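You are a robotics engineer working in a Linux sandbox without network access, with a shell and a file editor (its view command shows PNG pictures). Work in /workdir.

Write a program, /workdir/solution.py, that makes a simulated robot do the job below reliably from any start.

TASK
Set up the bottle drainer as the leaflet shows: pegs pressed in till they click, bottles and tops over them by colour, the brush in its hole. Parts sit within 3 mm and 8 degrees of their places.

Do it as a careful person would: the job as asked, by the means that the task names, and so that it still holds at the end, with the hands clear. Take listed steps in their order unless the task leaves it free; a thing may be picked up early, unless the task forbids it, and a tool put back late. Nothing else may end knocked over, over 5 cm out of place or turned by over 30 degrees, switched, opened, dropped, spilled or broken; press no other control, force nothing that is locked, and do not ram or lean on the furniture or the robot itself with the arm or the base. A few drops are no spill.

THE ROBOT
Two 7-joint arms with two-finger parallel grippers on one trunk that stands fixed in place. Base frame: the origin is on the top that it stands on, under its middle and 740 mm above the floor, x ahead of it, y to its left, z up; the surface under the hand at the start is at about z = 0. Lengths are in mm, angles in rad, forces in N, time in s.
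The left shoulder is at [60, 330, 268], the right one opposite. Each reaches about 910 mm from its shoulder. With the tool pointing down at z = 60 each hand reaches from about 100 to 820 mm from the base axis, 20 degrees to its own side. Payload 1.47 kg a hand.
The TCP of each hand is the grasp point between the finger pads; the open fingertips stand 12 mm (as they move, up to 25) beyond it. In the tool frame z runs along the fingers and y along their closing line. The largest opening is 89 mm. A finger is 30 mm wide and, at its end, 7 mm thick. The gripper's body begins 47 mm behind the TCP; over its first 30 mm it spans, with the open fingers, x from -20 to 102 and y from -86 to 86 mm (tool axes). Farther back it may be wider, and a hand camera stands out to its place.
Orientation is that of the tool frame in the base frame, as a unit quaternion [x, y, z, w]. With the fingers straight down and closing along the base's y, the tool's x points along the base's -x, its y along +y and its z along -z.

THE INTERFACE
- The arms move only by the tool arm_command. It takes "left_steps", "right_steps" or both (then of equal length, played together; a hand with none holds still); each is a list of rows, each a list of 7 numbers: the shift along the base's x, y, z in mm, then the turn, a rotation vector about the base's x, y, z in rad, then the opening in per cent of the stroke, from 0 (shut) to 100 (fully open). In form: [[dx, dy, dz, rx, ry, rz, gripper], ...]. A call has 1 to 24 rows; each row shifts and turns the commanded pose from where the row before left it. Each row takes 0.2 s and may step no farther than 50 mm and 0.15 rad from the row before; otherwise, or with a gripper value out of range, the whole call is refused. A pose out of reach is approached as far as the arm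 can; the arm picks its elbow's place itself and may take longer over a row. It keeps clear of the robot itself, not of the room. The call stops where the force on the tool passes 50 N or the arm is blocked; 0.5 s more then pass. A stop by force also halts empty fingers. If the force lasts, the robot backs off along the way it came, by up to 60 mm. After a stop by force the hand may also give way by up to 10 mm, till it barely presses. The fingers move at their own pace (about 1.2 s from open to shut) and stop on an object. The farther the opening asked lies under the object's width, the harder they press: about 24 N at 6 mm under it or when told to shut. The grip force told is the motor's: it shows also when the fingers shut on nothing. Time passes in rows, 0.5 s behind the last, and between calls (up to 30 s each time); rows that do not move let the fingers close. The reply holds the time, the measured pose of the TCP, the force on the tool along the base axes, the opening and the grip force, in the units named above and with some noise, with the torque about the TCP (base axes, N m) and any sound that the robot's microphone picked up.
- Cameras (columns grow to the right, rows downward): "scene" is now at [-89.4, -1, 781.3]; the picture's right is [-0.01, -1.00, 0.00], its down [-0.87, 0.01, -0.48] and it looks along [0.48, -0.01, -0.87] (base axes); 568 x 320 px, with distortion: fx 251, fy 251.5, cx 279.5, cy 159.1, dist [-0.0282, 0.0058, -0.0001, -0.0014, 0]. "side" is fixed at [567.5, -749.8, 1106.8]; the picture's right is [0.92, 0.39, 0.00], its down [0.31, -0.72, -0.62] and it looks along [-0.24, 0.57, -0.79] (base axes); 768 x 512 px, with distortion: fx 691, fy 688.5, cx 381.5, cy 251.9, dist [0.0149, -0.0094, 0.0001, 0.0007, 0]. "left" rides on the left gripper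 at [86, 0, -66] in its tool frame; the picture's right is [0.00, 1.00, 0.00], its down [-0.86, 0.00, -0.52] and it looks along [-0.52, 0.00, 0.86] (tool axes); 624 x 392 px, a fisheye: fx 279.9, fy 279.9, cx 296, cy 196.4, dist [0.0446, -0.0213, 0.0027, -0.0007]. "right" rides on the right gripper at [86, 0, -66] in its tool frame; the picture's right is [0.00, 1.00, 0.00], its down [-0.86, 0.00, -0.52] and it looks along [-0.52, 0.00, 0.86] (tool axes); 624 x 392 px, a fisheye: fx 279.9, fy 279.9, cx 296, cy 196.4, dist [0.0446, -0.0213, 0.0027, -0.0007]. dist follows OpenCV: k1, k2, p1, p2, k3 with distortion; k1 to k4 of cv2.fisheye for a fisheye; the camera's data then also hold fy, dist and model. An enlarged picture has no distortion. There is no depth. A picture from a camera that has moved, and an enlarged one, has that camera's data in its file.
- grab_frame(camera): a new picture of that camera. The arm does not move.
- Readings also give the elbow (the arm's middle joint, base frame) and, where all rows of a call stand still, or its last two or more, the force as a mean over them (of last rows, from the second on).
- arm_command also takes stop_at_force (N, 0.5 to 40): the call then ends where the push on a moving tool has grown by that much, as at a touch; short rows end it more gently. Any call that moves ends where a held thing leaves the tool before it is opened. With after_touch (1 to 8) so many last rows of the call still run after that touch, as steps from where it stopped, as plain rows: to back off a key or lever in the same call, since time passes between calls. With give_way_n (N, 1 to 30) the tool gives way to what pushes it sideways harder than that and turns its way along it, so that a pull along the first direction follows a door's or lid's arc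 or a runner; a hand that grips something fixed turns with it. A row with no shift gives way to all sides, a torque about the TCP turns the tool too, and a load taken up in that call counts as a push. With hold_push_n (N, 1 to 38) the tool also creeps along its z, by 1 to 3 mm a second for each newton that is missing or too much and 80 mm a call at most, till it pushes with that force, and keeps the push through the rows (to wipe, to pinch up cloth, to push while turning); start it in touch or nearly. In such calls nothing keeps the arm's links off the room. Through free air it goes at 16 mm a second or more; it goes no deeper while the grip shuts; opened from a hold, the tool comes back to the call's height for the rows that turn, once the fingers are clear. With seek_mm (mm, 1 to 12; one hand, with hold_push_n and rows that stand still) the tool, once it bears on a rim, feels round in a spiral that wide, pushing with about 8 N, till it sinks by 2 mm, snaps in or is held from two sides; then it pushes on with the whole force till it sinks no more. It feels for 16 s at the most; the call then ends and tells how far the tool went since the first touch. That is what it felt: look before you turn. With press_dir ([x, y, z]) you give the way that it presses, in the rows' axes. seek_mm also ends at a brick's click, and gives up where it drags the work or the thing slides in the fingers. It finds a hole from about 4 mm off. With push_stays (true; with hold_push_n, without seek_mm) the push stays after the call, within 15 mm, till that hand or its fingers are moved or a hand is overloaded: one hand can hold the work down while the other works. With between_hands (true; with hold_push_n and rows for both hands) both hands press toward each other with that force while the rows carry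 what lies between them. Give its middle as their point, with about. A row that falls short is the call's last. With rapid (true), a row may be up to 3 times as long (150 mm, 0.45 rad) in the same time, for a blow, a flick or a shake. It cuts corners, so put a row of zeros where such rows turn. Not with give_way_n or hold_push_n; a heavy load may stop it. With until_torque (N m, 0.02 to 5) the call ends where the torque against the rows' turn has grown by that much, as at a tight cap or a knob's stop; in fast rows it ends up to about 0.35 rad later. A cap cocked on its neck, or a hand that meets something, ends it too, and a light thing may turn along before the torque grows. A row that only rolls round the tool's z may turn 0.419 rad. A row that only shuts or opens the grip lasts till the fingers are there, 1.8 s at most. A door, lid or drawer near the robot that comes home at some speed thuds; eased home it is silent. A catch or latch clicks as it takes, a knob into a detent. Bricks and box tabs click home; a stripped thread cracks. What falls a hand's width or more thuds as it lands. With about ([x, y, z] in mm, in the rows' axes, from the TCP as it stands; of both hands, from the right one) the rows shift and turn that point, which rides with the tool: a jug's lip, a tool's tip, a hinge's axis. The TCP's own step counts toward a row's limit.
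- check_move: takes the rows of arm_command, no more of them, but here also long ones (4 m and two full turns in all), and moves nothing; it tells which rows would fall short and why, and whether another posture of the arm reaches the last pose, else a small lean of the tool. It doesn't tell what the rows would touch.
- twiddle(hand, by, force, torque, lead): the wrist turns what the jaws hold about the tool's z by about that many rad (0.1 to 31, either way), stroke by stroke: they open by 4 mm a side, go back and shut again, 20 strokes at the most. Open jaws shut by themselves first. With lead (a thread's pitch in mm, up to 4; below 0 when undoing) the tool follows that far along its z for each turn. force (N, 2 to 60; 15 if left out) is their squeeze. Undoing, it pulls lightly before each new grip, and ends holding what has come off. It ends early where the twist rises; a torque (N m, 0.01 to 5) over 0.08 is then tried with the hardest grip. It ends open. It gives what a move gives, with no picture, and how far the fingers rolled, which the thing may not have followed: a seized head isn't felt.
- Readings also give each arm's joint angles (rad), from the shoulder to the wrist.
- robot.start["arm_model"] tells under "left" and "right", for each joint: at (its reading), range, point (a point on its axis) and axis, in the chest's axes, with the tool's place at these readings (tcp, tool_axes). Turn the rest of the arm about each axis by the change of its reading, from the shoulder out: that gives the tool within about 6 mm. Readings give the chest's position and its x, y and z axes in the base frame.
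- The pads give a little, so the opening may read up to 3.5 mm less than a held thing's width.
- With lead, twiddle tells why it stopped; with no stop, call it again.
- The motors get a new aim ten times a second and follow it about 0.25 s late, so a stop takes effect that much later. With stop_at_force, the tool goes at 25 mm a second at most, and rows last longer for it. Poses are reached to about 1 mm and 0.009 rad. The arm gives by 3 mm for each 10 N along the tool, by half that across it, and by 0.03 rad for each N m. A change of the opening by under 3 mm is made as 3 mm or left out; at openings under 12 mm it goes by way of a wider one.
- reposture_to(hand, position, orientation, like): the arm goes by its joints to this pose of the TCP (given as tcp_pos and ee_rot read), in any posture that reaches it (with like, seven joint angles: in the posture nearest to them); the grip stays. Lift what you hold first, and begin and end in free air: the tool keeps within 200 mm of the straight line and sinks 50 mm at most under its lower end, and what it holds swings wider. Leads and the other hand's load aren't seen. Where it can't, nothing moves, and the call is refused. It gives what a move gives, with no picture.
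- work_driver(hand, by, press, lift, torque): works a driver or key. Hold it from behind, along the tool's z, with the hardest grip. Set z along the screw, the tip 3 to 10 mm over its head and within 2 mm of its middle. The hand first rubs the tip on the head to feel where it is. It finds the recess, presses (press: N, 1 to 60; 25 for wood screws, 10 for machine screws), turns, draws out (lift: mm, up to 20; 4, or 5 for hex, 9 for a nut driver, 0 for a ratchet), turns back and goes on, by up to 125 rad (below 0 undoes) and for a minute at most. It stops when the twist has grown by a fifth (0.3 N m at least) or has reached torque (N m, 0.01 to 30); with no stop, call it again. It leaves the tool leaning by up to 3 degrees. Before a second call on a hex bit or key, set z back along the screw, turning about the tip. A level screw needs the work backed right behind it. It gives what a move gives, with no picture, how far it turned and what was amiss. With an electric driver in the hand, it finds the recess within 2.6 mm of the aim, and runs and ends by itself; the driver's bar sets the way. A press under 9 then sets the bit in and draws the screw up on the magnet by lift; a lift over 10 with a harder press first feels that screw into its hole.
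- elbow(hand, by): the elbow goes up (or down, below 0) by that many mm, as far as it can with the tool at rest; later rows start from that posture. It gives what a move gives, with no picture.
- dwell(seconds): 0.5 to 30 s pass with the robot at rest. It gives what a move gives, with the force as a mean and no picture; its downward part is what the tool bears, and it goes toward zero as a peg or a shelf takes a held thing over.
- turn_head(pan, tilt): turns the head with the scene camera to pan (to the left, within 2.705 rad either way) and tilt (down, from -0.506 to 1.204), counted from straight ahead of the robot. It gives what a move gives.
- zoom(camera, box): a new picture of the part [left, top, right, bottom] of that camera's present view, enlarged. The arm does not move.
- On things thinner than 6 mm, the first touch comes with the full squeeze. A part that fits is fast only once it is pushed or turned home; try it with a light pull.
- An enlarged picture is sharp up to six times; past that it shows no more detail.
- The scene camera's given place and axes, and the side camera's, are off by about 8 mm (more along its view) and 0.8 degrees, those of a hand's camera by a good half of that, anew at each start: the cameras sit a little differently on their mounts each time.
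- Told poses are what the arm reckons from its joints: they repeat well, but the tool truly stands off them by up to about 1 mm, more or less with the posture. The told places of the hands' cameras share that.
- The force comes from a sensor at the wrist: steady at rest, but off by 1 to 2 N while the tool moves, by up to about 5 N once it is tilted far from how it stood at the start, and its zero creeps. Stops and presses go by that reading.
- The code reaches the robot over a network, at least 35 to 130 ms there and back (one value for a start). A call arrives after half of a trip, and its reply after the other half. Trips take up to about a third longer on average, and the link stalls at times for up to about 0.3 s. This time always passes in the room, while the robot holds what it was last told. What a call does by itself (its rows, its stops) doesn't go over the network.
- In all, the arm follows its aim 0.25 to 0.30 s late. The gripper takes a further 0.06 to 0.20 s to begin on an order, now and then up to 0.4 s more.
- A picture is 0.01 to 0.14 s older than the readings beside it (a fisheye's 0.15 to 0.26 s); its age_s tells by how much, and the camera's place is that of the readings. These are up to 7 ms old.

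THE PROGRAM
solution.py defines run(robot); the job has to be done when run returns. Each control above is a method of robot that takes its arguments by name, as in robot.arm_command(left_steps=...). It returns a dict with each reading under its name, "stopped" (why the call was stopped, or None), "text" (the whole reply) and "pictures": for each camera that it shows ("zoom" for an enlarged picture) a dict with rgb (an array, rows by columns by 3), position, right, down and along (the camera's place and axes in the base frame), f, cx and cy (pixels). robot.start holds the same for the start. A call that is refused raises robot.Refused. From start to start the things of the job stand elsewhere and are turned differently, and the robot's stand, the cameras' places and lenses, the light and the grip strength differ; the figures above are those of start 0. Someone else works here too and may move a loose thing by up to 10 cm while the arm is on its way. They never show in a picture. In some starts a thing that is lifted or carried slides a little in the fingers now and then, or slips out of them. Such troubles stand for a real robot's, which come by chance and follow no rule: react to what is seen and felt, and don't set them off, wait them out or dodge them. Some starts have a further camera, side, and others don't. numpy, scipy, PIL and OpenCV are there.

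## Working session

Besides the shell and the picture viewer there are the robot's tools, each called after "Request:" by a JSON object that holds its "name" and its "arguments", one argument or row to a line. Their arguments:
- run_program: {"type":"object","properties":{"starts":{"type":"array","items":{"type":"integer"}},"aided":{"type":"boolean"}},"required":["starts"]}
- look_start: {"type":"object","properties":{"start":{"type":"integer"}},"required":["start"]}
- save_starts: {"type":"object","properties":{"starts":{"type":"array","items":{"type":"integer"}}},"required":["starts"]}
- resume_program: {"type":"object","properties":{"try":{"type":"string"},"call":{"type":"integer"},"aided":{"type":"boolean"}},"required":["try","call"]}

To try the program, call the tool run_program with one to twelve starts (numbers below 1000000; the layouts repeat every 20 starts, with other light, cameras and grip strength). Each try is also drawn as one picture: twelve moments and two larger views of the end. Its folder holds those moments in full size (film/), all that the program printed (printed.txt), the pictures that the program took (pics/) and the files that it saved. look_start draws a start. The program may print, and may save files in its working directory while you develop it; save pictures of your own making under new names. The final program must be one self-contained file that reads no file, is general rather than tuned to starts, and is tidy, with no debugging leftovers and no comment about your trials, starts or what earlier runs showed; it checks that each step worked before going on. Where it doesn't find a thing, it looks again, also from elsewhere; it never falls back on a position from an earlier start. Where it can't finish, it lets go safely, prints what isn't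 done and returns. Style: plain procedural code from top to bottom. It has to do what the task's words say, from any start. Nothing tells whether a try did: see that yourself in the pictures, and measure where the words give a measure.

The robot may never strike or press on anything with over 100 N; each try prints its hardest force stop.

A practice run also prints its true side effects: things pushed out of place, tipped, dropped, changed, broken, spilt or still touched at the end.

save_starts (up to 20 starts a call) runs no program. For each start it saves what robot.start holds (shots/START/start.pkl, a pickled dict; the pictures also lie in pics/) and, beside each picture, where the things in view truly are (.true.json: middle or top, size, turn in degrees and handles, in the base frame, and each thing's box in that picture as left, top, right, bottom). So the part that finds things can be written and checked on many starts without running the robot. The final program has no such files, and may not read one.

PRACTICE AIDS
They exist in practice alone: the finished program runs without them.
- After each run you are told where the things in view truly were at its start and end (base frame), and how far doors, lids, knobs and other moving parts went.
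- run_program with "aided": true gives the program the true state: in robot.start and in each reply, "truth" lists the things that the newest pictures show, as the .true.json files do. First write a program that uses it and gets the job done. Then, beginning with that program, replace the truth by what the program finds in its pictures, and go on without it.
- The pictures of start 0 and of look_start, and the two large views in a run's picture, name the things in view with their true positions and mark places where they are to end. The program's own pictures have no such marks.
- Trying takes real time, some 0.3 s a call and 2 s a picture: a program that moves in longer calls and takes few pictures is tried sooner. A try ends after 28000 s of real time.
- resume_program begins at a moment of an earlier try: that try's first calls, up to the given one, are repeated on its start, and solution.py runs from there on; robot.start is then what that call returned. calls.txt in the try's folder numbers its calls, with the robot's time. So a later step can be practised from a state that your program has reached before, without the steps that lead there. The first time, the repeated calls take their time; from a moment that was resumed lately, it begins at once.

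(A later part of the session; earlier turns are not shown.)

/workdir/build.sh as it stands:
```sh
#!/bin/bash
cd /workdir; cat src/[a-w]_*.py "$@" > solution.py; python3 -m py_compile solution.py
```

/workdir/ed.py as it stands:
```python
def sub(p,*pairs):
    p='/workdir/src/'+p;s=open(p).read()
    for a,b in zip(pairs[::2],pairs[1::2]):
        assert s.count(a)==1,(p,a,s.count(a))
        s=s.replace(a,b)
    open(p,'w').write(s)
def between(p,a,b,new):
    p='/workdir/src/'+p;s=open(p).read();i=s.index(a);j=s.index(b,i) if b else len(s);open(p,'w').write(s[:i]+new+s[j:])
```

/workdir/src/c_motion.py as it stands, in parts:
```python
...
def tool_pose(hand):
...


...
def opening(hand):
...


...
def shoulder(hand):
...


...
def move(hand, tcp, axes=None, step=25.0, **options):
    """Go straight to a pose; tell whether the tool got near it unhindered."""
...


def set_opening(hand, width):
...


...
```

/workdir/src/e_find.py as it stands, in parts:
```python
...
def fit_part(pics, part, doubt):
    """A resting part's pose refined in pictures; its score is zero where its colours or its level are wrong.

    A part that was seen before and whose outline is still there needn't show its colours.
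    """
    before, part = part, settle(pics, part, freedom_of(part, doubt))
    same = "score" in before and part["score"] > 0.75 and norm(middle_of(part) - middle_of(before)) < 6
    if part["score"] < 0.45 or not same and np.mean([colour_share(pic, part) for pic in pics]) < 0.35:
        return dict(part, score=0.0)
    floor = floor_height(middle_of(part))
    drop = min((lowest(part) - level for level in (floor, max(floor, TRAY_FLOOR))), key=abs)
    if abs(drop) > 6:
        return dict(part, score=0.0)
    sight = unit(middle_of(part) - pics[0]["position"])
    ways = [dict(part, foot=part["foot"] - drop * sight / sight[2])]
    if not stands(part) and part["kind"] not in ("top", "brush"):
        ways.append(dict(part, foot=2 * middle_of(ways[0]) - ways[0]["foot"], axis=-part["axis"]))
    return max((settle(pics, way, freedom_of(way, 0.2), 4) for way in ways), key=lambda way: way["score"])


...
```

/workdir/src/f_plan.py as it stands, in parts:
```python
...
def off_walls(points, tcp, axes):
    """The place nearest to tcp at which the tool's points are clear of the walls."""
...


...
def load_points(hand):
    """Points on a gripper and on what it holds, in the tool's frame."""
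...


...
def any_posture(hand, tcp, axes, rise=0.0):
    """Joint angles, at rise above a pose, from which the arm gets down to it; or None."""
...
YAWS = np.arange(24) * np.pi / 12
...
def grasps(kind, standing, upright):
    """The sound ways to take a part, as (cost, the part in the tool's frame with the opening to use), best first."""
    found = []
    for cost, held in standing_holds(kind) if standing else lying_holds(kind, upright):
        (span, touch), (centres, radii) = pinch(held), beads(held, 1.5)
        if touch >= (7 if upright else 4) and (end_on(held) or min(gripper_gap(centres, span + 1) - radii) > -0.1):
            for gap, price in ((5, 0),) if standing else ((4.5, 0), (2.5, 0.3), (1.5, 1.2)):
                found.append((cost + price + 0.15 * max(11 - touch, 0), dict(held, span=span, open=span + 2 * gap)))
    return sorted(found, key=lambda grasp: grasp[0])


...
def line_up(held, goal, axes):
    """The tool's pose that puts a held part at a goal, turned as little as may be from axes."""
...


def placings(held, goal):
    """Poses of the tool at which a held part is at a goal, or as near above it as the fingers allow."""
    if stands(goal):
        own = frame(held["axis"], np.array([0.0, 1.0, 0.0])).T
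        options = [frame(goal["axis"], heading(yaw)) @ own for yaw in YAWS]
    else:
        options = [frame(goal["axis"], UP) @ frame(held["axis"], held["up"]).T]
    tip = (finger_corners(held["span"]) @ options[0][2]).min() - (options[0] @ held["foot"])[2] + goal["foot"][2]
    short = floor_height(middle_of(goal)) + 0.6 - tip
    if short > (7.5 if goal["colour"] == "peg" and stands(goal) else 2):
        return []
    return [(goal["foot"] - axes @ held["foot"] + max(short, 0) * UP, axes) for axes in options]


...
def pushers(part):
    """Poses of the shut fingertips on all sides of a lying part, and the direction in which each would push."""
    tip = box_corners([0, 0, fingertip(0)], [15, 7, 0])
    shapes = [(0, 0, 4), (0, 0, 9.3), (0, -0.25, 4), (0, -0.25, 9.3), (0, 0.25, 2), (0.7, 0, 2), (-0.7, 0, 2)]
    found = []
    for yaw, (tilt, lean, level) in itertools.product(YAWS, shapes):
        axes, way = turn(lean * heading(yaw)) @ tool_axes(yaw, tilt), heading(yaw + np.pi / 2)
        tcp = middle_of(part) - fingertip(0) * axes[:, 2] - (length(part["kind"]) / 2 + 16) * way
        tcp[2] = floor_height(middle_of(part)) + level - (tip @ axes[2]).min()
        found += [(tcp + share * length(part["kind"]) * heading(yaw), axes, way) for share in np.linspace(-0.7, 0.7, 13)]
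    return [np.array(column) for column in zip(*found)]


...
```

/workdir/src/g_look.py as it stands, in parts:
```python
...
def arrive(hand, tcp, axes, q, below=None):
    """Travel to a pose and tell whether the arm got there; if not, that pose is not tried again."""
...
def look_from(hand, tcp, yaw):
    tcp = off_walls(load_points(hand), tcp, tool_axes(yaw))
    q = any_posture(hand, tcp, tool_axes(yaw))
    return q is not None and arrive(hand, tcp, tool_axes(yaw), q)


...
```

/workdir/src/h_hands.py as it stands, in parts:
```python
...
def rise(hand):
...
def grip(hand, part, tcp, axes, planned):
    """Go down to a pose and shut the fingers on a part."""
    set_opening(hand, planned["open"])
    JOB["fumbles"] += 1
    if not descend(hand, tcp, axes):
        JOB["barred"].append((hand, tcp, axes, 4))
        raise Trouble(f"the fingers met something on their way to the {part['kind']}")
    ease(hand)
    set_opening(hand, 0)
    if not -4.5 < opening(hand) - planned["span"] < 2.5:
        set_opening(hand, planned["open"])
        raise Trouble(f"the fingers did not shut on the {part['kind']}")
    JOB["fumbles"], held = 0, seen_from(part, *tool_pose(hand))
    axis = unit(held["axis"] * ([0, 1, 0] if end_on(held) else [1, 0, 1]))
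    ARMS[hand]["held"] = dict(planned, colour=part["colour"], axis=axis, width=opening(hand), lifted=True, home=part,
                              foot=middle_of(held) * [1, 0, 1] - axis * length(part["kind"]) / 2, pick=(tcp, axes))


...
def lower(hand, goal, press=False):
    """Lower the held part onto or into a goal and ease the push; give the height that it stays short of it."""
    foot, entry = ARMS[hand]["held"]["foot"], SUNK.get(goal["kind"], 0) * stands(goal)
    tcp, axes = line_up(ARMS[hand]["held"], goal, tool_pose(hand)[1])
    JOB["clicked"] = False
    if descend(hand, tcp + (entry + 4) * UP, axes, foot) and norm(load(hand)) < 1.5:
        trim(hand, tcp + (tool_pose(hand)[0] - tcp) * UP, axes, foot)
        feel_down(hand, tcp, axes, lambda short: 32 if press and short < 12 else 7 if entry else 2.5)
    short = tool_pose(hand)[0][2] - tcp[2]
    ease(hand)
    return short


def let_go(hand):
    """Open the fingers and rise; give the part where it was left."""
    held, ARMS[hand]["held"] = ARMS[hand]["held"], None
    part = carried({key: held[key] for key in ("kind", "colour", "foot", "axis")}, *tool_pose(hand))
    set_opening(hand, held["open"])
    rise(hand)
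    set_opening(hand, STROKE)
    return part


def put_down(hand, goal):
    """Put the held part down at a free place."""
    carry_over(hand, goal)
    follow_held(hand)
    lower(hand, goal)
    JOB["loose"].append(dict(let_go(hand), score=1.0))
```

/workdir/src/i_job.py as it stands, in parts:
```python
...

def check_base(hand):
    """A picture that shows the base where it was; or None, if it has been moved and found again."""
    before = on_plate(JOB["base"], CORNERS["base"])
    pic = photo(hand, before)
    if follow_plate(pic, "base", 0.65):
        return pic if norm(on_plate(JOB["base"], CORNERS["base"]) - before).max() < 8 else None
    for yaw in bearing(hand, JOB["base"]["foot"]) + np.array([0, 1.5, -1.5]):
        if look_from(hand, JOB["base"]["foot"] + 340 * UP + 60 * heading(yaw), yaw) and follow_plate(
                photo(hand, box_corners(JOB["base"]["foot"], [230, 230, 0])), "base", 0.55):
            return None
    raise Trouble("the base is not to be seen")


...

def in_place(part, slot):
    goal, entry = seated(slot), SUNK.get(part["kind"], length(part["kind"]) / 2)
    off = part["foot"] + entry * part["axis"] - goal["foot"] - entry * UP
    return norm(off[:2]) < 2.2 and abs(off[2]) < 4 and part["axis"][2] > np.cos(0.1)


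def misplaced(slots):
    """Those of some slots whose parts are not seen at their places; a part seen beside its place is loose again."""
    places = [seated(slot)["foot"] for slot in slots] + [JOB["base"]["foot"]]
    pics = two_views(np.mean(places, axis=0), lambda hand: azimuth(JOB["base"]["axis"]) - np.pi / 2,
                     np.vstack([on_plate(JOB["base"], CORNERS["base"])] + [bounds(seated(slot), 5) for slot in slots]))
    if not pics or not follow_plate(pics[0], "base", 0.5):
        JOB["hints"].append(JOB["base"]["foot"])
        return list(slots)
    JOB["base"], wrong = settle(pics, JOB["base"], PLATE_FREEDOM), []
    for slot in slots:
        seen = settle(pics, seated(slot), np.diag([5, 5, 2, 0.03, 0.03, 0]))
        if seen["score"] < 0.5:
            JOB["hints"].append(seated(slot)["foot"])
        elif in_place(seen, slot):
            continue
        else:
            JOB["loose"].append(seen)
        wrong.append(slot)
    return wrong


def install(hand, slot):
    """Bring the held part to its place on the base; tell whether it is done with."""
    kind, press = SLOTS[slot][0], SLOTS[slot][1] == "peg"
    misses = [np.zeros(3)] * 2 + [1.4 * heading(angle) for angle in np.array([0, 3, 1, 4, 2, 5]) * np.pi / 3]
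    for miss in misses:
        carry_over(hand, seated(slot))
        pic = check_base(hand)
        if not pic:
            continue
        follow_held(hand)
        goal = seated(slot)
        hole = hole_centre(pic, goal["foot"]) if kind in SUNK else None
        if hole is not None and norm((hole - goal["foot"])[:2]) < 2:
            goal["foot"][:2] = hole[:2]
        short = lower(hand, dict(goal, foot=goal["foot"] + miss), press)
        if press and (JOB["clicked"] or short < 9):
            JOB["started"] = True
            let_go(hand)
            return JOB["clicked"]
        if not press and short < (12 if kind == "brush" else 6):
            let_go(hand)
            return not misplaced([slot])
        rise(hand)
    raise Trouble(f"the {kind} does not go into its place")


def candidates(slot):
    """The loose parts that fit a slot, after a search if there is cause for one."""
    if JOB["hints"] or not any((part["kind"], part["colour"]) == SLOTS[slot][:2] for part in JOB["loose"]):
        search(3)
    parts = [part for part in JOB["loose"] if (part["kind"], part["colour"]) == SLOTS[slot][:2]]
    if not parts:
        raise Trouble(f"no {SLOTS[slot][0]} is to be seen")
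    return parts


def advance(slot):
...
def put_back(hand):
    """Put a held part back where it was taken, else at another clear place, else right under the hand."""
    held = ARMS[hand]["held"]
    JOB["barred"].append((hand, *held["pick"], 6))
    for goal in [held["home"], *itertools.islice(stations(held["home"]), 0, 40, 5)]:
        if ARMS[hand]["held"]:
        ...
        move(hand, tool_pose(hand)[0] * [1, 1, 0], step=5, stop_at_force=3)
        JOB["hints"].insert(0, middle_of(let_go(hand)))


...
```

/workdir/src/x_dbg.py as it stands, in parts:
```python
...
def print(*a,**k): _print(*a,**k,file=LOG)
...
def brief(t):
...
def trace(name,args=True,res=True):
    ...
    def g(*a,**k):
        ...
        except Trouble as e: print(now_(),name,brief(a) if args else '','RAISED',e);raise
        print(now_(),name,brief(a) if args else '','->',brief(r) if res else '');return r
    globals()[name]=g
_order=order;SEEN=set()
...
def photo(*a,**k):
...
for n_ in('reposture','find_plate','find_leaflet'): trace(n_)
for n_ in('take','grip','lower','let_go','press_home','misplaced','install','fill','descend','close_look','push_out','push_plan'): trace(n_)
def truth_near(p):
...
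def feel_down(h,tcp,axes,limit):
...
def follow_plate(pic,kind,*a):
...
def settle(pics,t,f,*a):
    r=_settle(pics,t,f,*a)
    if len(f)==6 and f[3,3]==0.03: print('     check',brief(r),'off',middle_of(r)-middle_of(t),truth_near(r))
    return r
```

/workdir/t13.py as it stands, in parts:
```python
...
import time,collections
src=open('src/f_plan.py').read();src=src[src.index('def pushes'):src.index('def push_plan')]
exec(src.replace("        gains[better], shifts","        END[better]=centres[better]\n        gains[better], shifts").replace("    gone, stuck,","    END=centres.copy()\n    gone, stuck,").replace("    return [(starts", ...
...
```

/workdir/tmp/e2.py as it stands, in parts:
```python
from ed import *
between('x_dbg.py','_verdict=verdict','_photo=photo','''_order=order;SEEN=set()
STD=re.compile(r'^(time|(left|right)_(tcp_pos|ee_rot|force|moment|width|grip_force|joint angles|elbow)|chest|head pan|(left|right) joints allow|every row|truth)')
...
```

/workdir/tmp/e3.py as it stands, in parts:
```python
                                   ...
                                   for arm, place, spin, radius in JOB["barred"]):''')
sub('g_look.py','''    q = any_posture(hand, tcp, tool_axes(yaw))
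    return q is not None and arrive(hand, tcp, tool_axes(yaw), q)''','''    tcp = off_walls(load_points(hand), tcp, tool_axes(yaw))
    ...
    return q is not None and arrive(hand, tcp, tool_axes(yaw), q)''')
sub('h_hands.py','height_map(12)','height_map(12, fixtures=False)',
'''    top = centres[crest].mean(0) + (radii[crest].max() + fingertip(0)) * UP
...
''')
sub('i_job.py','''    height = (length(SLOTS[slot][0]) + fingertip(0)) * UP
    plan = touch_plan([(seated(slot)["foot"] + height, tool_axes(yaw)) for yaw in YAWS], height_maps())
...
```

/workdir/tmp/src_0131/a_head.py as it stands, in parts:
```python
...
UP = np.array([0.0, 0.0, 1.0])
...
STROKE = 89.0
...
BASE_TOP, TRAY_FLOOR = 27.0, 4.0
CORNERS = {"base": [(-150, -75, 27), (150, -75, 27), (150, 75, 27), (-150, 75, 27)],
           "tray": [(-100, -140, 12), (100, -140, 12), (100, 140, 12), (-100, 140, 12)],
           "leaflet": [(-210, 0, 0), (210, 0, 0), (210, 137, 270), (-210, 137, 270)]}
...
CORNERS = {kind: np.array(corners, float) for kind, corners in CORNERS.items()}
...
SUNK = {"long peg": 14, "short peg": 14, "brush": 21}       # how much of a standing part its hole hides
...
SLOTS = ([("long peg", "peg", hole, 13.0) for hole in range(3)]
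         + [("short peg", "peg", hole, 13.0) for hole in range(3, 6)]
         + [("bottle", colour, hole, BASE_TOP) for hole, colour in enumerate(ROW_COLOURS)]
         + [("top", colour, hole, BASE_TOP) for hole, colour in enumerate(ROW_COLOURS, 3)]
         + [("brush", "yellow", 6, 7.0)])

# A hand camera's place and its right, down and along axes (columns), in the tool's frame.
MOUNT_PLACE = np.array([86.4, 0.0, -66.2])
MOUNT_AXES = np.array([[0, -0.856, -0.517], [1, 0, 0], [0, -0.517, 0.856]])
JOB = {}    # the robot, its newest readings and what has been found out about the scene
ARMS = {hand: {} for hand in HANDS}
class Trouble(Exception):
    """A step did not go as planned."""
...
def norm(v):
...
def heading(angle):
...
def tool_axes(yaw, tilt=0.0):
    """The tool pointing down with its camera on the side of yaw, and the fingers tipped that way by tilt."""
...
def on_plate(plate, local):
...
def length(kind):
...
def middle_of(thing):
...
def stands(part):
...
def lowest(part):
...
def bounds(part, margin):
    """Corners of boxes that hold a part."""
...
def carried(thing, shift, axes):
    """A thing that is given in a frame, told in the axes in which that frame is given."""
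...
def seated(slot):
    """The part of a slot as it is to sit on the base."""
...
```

View /workdir/tmp/m.png

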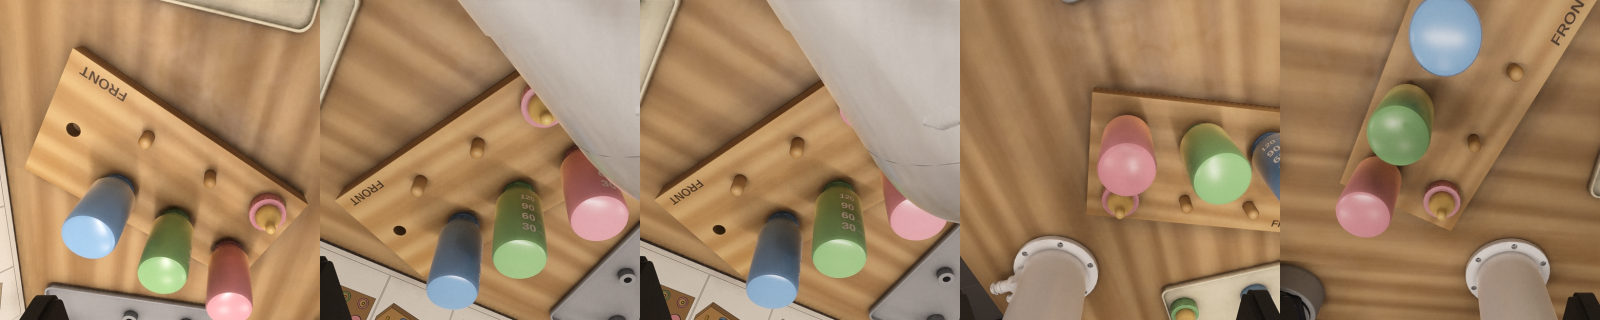

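```bash
cd /workdir && grep -A22 "PLAN ye brush" runs/027_start46/log.txt | grep -vE "photo|base m" | cut -c1-420 | head -20; for s in 40 46 59 41; do echo == $s; grep -B7 -m3 -E "^(short|long|pink|green|blue|yellow)" runs/027_start$s/log.txt | grep -vE "photo|base m" | cut -c1-220 | head -24; done
```

```text
 1147 #790 PLAN ye brush m[442.6 283.1  79. ] a[ -0.   0. 100.] s0.81 left cost 0.7 w40 pick ([442.5 283.1 136.8],yaw-105/t-0) place ([396.5 -54.3 139.8],yaw-45/t0) 
 1154 #792 reposture (right,[ 150. -540.  380.],yaw109/t0,[-0.1 -1.  -0.5  2.2 -0.4  1.9 -2.4]) -> None
 1164 #798 close_look (ye brush m[442.6 283.1  79. ] a[ -0.   0. 100.] s0.81,left,[442.5 283.1 136.8],yaw-105/t-0,[442.5 283.1 206.5],[ 0.1 -0.3  0.   2.4 -0.   1.  -1.7]) -> ye brush m[442.6 284.5  79. ] a[ -0.   0. 100.] s0.97
 1175 #807 descend (left,[442.6 284.5 136.8],yaw-105/t-0) -> True
 1176 #808 grip (left,ye brush m[442.6 284.5  79. ] a[ -0.   0. 100.] s0.97,[442.6 284.5 136.8],yaw-105/t-0, brush m[ 0.   0.  57.8] a[   0.    0. -100.] s0.00) -> None
 1179 #810 take (ye brush m[442.6 283.1  79. ] a[ -0.   0. 100.] s0.81,{}) -> True
 1186 #815 held brush foot [ -0.2   0.  132.7] -> [ -1.7   0.2 132.5] dax [1.1 0.  0. ] s0.99  TRUE d[ 1.1 -0.4  0.2] tilt0 z[129.0, 280.0]
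 1197 #823 descend (left,[397.  -53.4 164.5],yaw-45/t1,[ -1.7   0.2 132.5]) -> True
 1212 #842 feel 23.3:-0,-1,0 22.3:0,-1,0 20.3:-0,-1,0 18.8:-0,-1,0 17.8:-0,-1,0 15.7:-0,0,-0 14.6:-0,0,0 12.5:-0,-1,0 11.2:-0,-0,0 10.2:-0,-0,0 7.9:0,-1,0 6.7:0,-0,0 5.7:0,-0,0 3.6:-0,-1,0 2.4:-0,-0,0 0.2:0,-1,0 -0.0:-0,-0,2 -0.0:-0,-0,4 -0.0:-0,1,8 dxy [0.4 0.4] 
 1213 #843 lower (left,ye brush m[396.7 -53.4  82. ] a[  0.   0. 100.] s0.00,False) -> -0.0
 1216 #846 let_go (left) -> ye brush m[396.4 -52.1  82.3] a[ -0.   0. 100.] s0.00
     check ye brush m[401.4 -57.1  81.9] a[  7.  -5. 100.] s0.95 off [ 4.5 -3.5 -0.1] TRUE d[0.6 0.1 0.1] tilt6 z[6.0, 159.0]
 1226 #852 misplaced ((12)) -> ()
 1226 #852 install (left,12) -> True
 1226 #852 fill (12) -> True
== 40
  487 #340 reposture (right,[ 150. -540.  380.],yaw109/t0,[-0.1 -1.  -0.5  2.2 -0.4  1.9 -2.4]) -> None
  500 #347 close_look (pe short peg m[313.5 256.7  10.3] a[87. 50.  0.] s1.00,left,[323.4 262.4  33.6],yaw30/t-23,[323.4 262.4 154. ],[ 0.2 -0.3 -0.1  2.6  0.2  1.2  0.5]) -> pe short peg m[313.5 256.5  11. ] a[87. 50.  
  510 #351 descend (left,[323.3 262.2  34.2],yaw30/t-23) -> True
  512 #353 grip (left,pe short peg m[313.5 256.5  11. ] a[87. 50.  0.] s0.91,[323.3 262.2  34.2],yaw30/t-23, short peg m[-1.7  0.  25.6] a[ 92.  -0. -39.] s0.00) RAISED the fingers did not shut on the short peg
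  512 #353 take (pe short peg m[313.5 256.7  10.3] a[87. 50.  0.] s1.00,{}) RAISED the fingers did not shut on the short peg
short peg in hole 5: the fingers did not shut on the short peg
--
  588 #399 lower (left,pe short peg m[416.8 234.1  10.9] a[-87.  50.   0.] s0.81) -> 0.6
  594 #403 let_go (left) -> pe short peg m[416.2 234.7  11.5] a[-87.  50.   0.] s0.00
  594 #403 PLAN pe short peg m[416.2 234.7  11.5] a[-87.  50.   0.] s1.00 left cost 1.4 w23 pick ([401.8 242.9  33.4],yaw-30/t48) place ([339.    5.   56.3],yaw30/t-42) 
  606 #410 close_look (pe short peg m[416.2 234.7  11.5] a[-87.  50.   0.] s1.00,left,[401.8 242.9  33.4],yaw-30/t48,[401.8 242.9 153. ],[-0.2 -0.6  0.5  3.   1.9  0.4 -1.9]) RAISED the short peg is not where it was
  606 #410 take (pe short peg m[416.2 234.7  11.5] a[-87.  50.   0.] s1.00,{}) RAISED the short peg is not where it was
short peg in hole 5: the short peg is not where it was
== 46
  347 #248 install (left,3) -> True
  347 #248 fill (3) -> True
  347 #248 PLAN pe short peg m[327.  318.6  10.9] a[-30.  95.   0.] s0.92 left cost 3.4 w19 pick ([319.3 342.4  31.3],yaw-72/t56) place ([ 271.2 -112.6   58. ],yaw-15/t-34) 
  360 #255 close_look (pe short peg m[327.  318.6  10.9] a[-30.  95.   0.] s0.92,left,[319.3 342.4  31.3],yaw-72/t56,[319.3 342.4 151.5],[-0.4 -0.3 -0.4  2.8  0.8  1.3 -2.5]) RAISED the short peg is not where it was
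  360 #255 take (pe short peg m[327.  318.6  10.9] a[-30.  95.   0.] s0.92,{}) RAISED the short peg is not where it was
short peg in hole 5: the short peg is not where it was
== 59
  581 #394 PLAN pe short peg m[353.  287.8  11.1] a[-100.    0.    0.] s0.90 left cost 1.5 w23 pick ([341.6 287.8  34. ],yaw180/t-23) place ([320.5  57.5  51.2],yaw-120/t67) 
  591 #400 close_look (pe short peg m[353.  287.8  11.1] a[-100.    0.    0.] s0.90,left,[341.6 287.8  34. ],yaw180/t-23,[341.6 287.8 154. ],[ 1.  -1.4 -0.9  3.  -1.2  1.2 -2.1]) -> pe short peg m[353.3 287.7  11.1] a[-1
  606 #409 descend (left,[341.9 287.8  34. ],yaw180/t-23) -> False
  606 #409 grip (left,pe short peg m[353.3 287.7  11.1] a[-100.    0.    0.] s0.93,[341.9 287.8  34. ],yaw180/t-23, short peg m[-1.7  0.  25.6] a[ 92.  -0. -39.] s0.00) RAISED the fingers met something on their way to th
  606 #409 take (pe short peg m[353.  287.8  11.1] a[-100.    0.    0.] s0.90,{}) RAISED the fingers met something on their way to the short peg
short peg in hole 6: the fingers met something on their way to the short peg
== 41
  542 #388 look_at ([231.6 357.7   0. ],0) missing []
  542 #388 PLAN pe short peg m[239.6 358.1  11. ] a[-70.  72.   0.] s0.80 left cost 3.6 w17 pick ([222.8 375.4  29.4],yaw-46/t64) place ([335.2 -24.   57.1],yaw-120/t-26) 
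  557 #394 verdict left hand would fall short: row 17 (row 17: the arm would meet the robot's body; short by 116.0 mm and 0.0 rad; no clear posture reaches the last pose from here; it does with the tool turned by [-0.087
  557 #395 verdict left hand would fall short: row 1, 2 (row 1: the arm would meet the robot's body; short by 3.0 mm and 0.0 rad; no clear posture reaches the last pose from here; it does with the tool turned by [-0.087,
  557 #395 close_look (pe short peg m[239.6 358.1  11. ] a[-70.  72.   0.] s0.80,left,[222.8 375.4  29.4],yaw-46/t64,[222.8 375.4 149.5],[ 0.9  0.7 -2.4  3.   0.9  1.9 -3. ]) RAISED the left hand does not get over that p
  557 #395 take (pe short peg m[239.6 358.1  11. ] a[-70.  72.   0.] s0.80,{}) RAISED the left hand does not get over that place
short peg in hole 6: the left hand does not get over that place
```

```bash
cd /workdir && ls -d runs/*start25; grep -hE "held|lower|feel" runs/*start25/log.txt | cut -c1-200 | head -16; echo; grep -hE "lower \(.*(peg|brush) m.*True" runs/02[3-7]*/log.txt | awk '{print $NF}' | sort -n | awk '{printf "%s ",$1}'
```

```text
runs/023_start25
  166 #83 held long peg foot [17.7 -0.  71.3] -> [17.5 -0.4 70.4] dax [ 0.2  0.  -0. ] s0.92  TRUE d[-0.4 -1.2 -1.5] tilt0 z[129.0, 228.0]
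  185 #101 feel 17.3:-0,-0,0 15.5:-0,-0,0 14.2:-0,-0,0 12.4:0,-0,0 11.4:-1,-1,2 10.5:1,1,3 10.2:-1,-1,5 9.6:0,1,8 7.4:-1,-0,5 7.0:0,-1,7 6.0:-0,-0,10 5.7:-1,1,14 5.4:-1,0,16 4.8:-1,1,19 1.0:1,-1,13 dx
  191 #109 lower (left,pe long peg m[178.4 237.   62.5] a[  0.   0. 100.] s0.00,True) -> 1.0
  224 #131 held long peg foot [18.   0.  70.7] -> [17.2 -0.4 71.7] dax [ 1.2  0.  -0.3] s0.85  TRUE d[ 0.3 -1.3  0.4] tilt0 z[130.0, 229.0]
  242 #147 feel 16.1:0,-1,0 14.7:-0,-0,0 13.3:-0,-0,0 13.2:-1,-1,6 13.2:-1,0,8 dxy [ 0.3 -1.1] 
  243 #148 lower (left,pe long peg m[255.2 219.8  62.5] a[  0.   0. 100.] s0.00,True) -> 13.2
  251 #155 held long peg foot [17.2 -0.4 71.7] -> [16.9 -0.5 72.2] dax [ 0.6 -0.  -0.2] s0.89  TRUE d[-0.3 -1.7  1.4] tilt0 z[130.0, 229.0]
  267 #169 feel 16.6:0,0,0 14.1:0,-0,-0 13.3:-0,-0,-0 12.8:-0,-0,3 12.8:-1,1,6 12.8:-1,2,11 dxy [ 0.8 -0.8] 
  268 #170 lower (left,pe long peg m[255.2 219.8  62.5] a[  0.   0. 100.] s0.00,True) -> 12.8
  276 #177 held long peg foot [16.9 -0.5 72.2] -> [17.  -0.6 72.1] dax [-0.1 -0.   0. ] s0.88  TRUE d[-0.1 -1.5  0.8] tilt1 z[130.0, 230.0]
  287 #185 feel 16.5:-0,-0,-0 14.6:-0,-0,0 13.5:-0,0,0 12.9:-1,1,5 12.8:-1,1,8 dxy [0.1 0.1] 
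  288 #186 lower (left,pe long peg m[256.5 219.7  62.5] a[  0.   0. 100.] s0.00,True) -> 12.8
  296 #193 held long peg foot [17.  -0.6 72.1] -> [16.9 -0.6 72.2] dax [ 0.1  0.  -0. ] s0.88  TRUE d[-0.6 -1.2  1.1] tilt1 z[130.0, 230.0]
  322 #219 feel 16.2:-0,-0,-0 15.4:-0,-0,0 13.2:-0,-0,0 11.9:-0,0,0 11.4:0,1,2 9.6:0,2,1 8.6:-0,-1,3 8.0:-1,-1,6 7.2:0,2,6 4.9:-1,-0,5 4.6:-3,-0,9 4.0:-1,-1,9 3.7:-0,1,12 3.0:-2,1,16 2.7:-1,-0,17 -0.3
  325 #222 lower (left,pe long peg m[254.1 219.7  62.5] a[  0.   0. 100.] s0.00,True) -> -0.3
  361 #245 held long peg foot [-0.2  0.  70.4] -> [-0.1 -0.4 69.2] dax [-0.  0. -0.] s0.81  TRUE d[ 0.6  0.1 -1. ] tilt0 z[128.0, 228.0]

-4.7 -3.2 -3.1 -2.9 -2.6 -2.6 -2.4 -1.7 -1.2 -0.3 -0.3 0.0 0.0 0.1 0.2 0.2 0.2 0.5 0.6 0.7 0.9 0.9 0.9 1.0 1.0 1.0 1.0 1.0 1.2 1.2 1.2 1.3 1.4 1.4 1.4 1.4 1.5 1.6 1.6 1.6 1.7 1.7 1.7 1.7 1.8 1.8 1.8 1.8 2.0 2.0 2.2 2.3 2.5 2.7 4.5 4.7 5.7 5.9 6.3 6.4 6.4 6.6 6.6 6.6 6.7 6.7 6.8 7.0 7.2 7.6 12.8 12.8 13.2 
```

```bash
cd /workdir && cp -r src tmp/src_027 && cat > tmp/e.py <<'E'
from ed import *
sub('a_head.py','''
# A hand camera's place''','''SEATS = {kind: level for kind, _, _, level in SLOTS}

# A hand camera's place''')
sub('e_find.py','''    drop = min((lowest(part) - level for level in (floor, max(floor, TRAY_FLOOR))), key=abs)
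''','''    levels = floor, SEATS[part["kind"]] if floor == BASE_TOP else TRAY_FLOOR
    drop = min((lowest(part) - level for level in levels), key=abs)
''')
sub('f_plan.py','''    if short > (7.5 if goal["colour"] == "peg" and stands(goal) else 2):
        return []
''','''    in_hole, elsewhere = (8.5, 5) if held.get("lifted") else (7.5, 2)
    if short > (in_hole if goal["colour"] == "peg" and stands(goal) else elsewhere):
        return []
''','''        found += [(tcp + share * length(part["kind"]) * heading(yaw), axes, way) for share in np.linspace(-0.7, 0.7, 13)]
''','''        found += [(tcp + aside * heading(yaw), axes, way) for aside in length(part["kind"]) * np.linspace(-0.7, 0.7, 13)]
''')
sub('g_look.py','''    tcp = off_walls(load_points(hand), tcp, tool_axes(yaw))
    q = any_posture(hand, tcp, tool_axes(yaw))
    return q is not None and arrive(hand, tcp, tool_axes(yaw), q)
''','''    """Bring a hand camera to a view from above, unless the arm's own shoulder would be in the picture's way."""
    axes = tool_axes(yaw)
    tcp = off_walls(load_points(hand), tcp, axes)
    q = any_posture(hand, tcp, axes)
    clear = norm((tcp + axes @ MOUNT_PLACE - shoulder(hand))[:2]) > 120
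    return clear and q is not None and arrive(hand, tcp, axes, q)
''')
sub('h_hands.py','''    ARMS[hand]["held"] = dict(planned, colour=part["colour"], axis=axis, width=opening(hand), lifted=True, home=part,
                              foot=middle_of(held) * [1, 0, 1] - axis * length(part["kind"]) / 2, pick=(tcp, axes))
''','''    ARMS[hand]["held"] = dict(planned, foot=middle_of(held) * [1, 0, 1] - axis * length(part["kind"]) / 2, axis=axis,
                              colour=part["colour"], width=opening(hand), lifted=True, home=part, pick=(tcp, axes),
                              planned=planned)
''','''        feel_down(hand, tcp, axes, lambda short: 32 if press and short < 12 else 7 if entry else 2.5)
''','''        if entry:
            feel_down(hand, tcp, axes, lambda short: 32 if press and short < 12 else 7)
        else:
            move(hand, tool_pose(hand)[0] - 13 * UP, step=1.2, stop_at_force=2.5)
''')
between('h_hands.py','def let_go(hand)','def put_down','''def release(hand):
    """Open the fingers a little; give the part where it was left."""
    held, ARMS[hand]["held"] = ARMS[hand]["held"], None
    part = carried({key: held[key] for key in ("kind", "colour", "foot", "axis")}, *tool_pose(hand))
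    set_opening(hand, held["open"])
    return part


def withdraw(hand):
    rise(hand)
    set_opening(hand, STROKE)


def true_up(hand, goal):
    """Release a bottle or top at its goal, look where it stands between the fingers, and shift it if it is off."""
    planned = ARMS[hand]["held"]["planned"]
    release(hand)
    for _ in range(3):
        seen = settle([photo(hand, bounds(goal, 25))], goal, np.diag([4, 4, 0.1, 0.01, 0.01, 0]))
        if seen["score"] < 0.5 or norm((middle_of(seen) - middle_of(goal))[:2]) < 1:
            break
        grip(hand, seen, *line_up(planned, seen, tool_pose(hand)[1]), planned)
        move(hand, tool_pose(hand)[0] + 4 * UP, step=4)
        lower(hand, goal)
        release(hand)


''')
sub('h_hands.py','''    JOB["loose"].append(dict(let_go(hand), score=1.0))
''','''    JOB["loose"].append(dict(release(hand), score=1.0))
    withdraw(hand)
''')
between('i_job.py','def check_base','    for yaw in bearing','''def check_base(hand):
    """A picture that shows the base where it was; or None, if it has been moved and found again."""
    known = JOB["base"]
    pic = photo(hand, on_plate(known, CORNERS["base"]))
    if follow_plate(pic, "base", 0.45):
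        shift = norm(on_plate(JOB["base"], CORNERS["base"]) - on_plate(known, CORNERS["base"])).max()
        if JOB["base"]["score"] > 0.65:
            return pic if shift < 8 else None
        JOB["base"] = known
        if shift < 3:
            return pic
''')
between('i_job.py','def in_place','def misplaced','''def in_place(part, slot):
    off = middle_of(part) - middle_of(seated(slot))
    return norm(off[:2]) < 2.2 and abs(off[2]) < 4 and part["axis"][2] > np.cos(0.1)


''')
between('i_job.py','        short = lower(hand, dict(goal','def candidates','''        short = lower(hand, dict(goal, foot=goal["foot"] + miss), press)
        if press and (JOB["clicked"] or short < 9.7):
            JOB["started"] = True
            release(hand)
            withdraw(hand)
            return JOB["clicked"]
        if not press and short < 12:
            JOB["hints"].insert(0, goal["foot"])
            if kind in SUNK:
                release(hand)
            else:
                true_up(hand, goal)
            withdraw(hand)
            JOB["hints"].pop(0)
            return not misplaced([slot])
        if short > SUNK.get(kind, 0) + 3:
            JOB["barred"].append((hand, tool_pose(hand)[0] - short * UP, tool_pose(hand)[1], 30))
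        rise(hand)
    raise Trouble(f"the {kind} does not go into its place")


''')
sub('i_job.py','''        JOB["hints"].insert(0, middle_of(let_go(hand)))
''','''        JOB["hints"].insert(0, middle_of(release(hand)))
        withdraw(hand)
''')
sub('x_dbg.py',"'lower','let_go',","'lower','release',",'''    return r
''' if False else '''off',middle_of(r)-middle_of(t),truth_near(r))
''','''off',middle_of(r)-middle_of(t),truth_near(r))
    if len(f)==6 and f[3,3]==0.01: print('     trueup',brief(r),'off',middle_of(r)-middle_of(t),truth_near(r))
''')
E
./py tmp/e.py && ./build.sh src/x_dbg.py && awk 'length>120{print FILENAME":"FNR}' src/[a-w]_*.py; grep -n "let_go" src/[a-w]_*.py
```

```text
src/f_plan.py:319
```

```bash
cd /workdir && cat > tmp/e.py <<'E'
from ed import *
sub('f_plan.py','''        found += [(tcp + aside * heading(yaw), axes, way) for aside in length(part["kind"]) * np.linspace(-0.7, 0.7, 13)]
''','''        found += [(tcp + aside * heading(yaw), axes, way) for aside in asides]
''','''    found = []
    for yaw, (tilt, lean, level) in itertools.product(YAWS, shapes):''','''    asides, found = length(part["kind"]) * np.linspace(-0.7, 0.7, 13), []
    for yaw, (tilt, lean, level) in itertools.product(YAWS, shapes):''')
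E
./py tmp/e.py && ./build.sh src/x_dbg.py && nproc
```

```text
2
```

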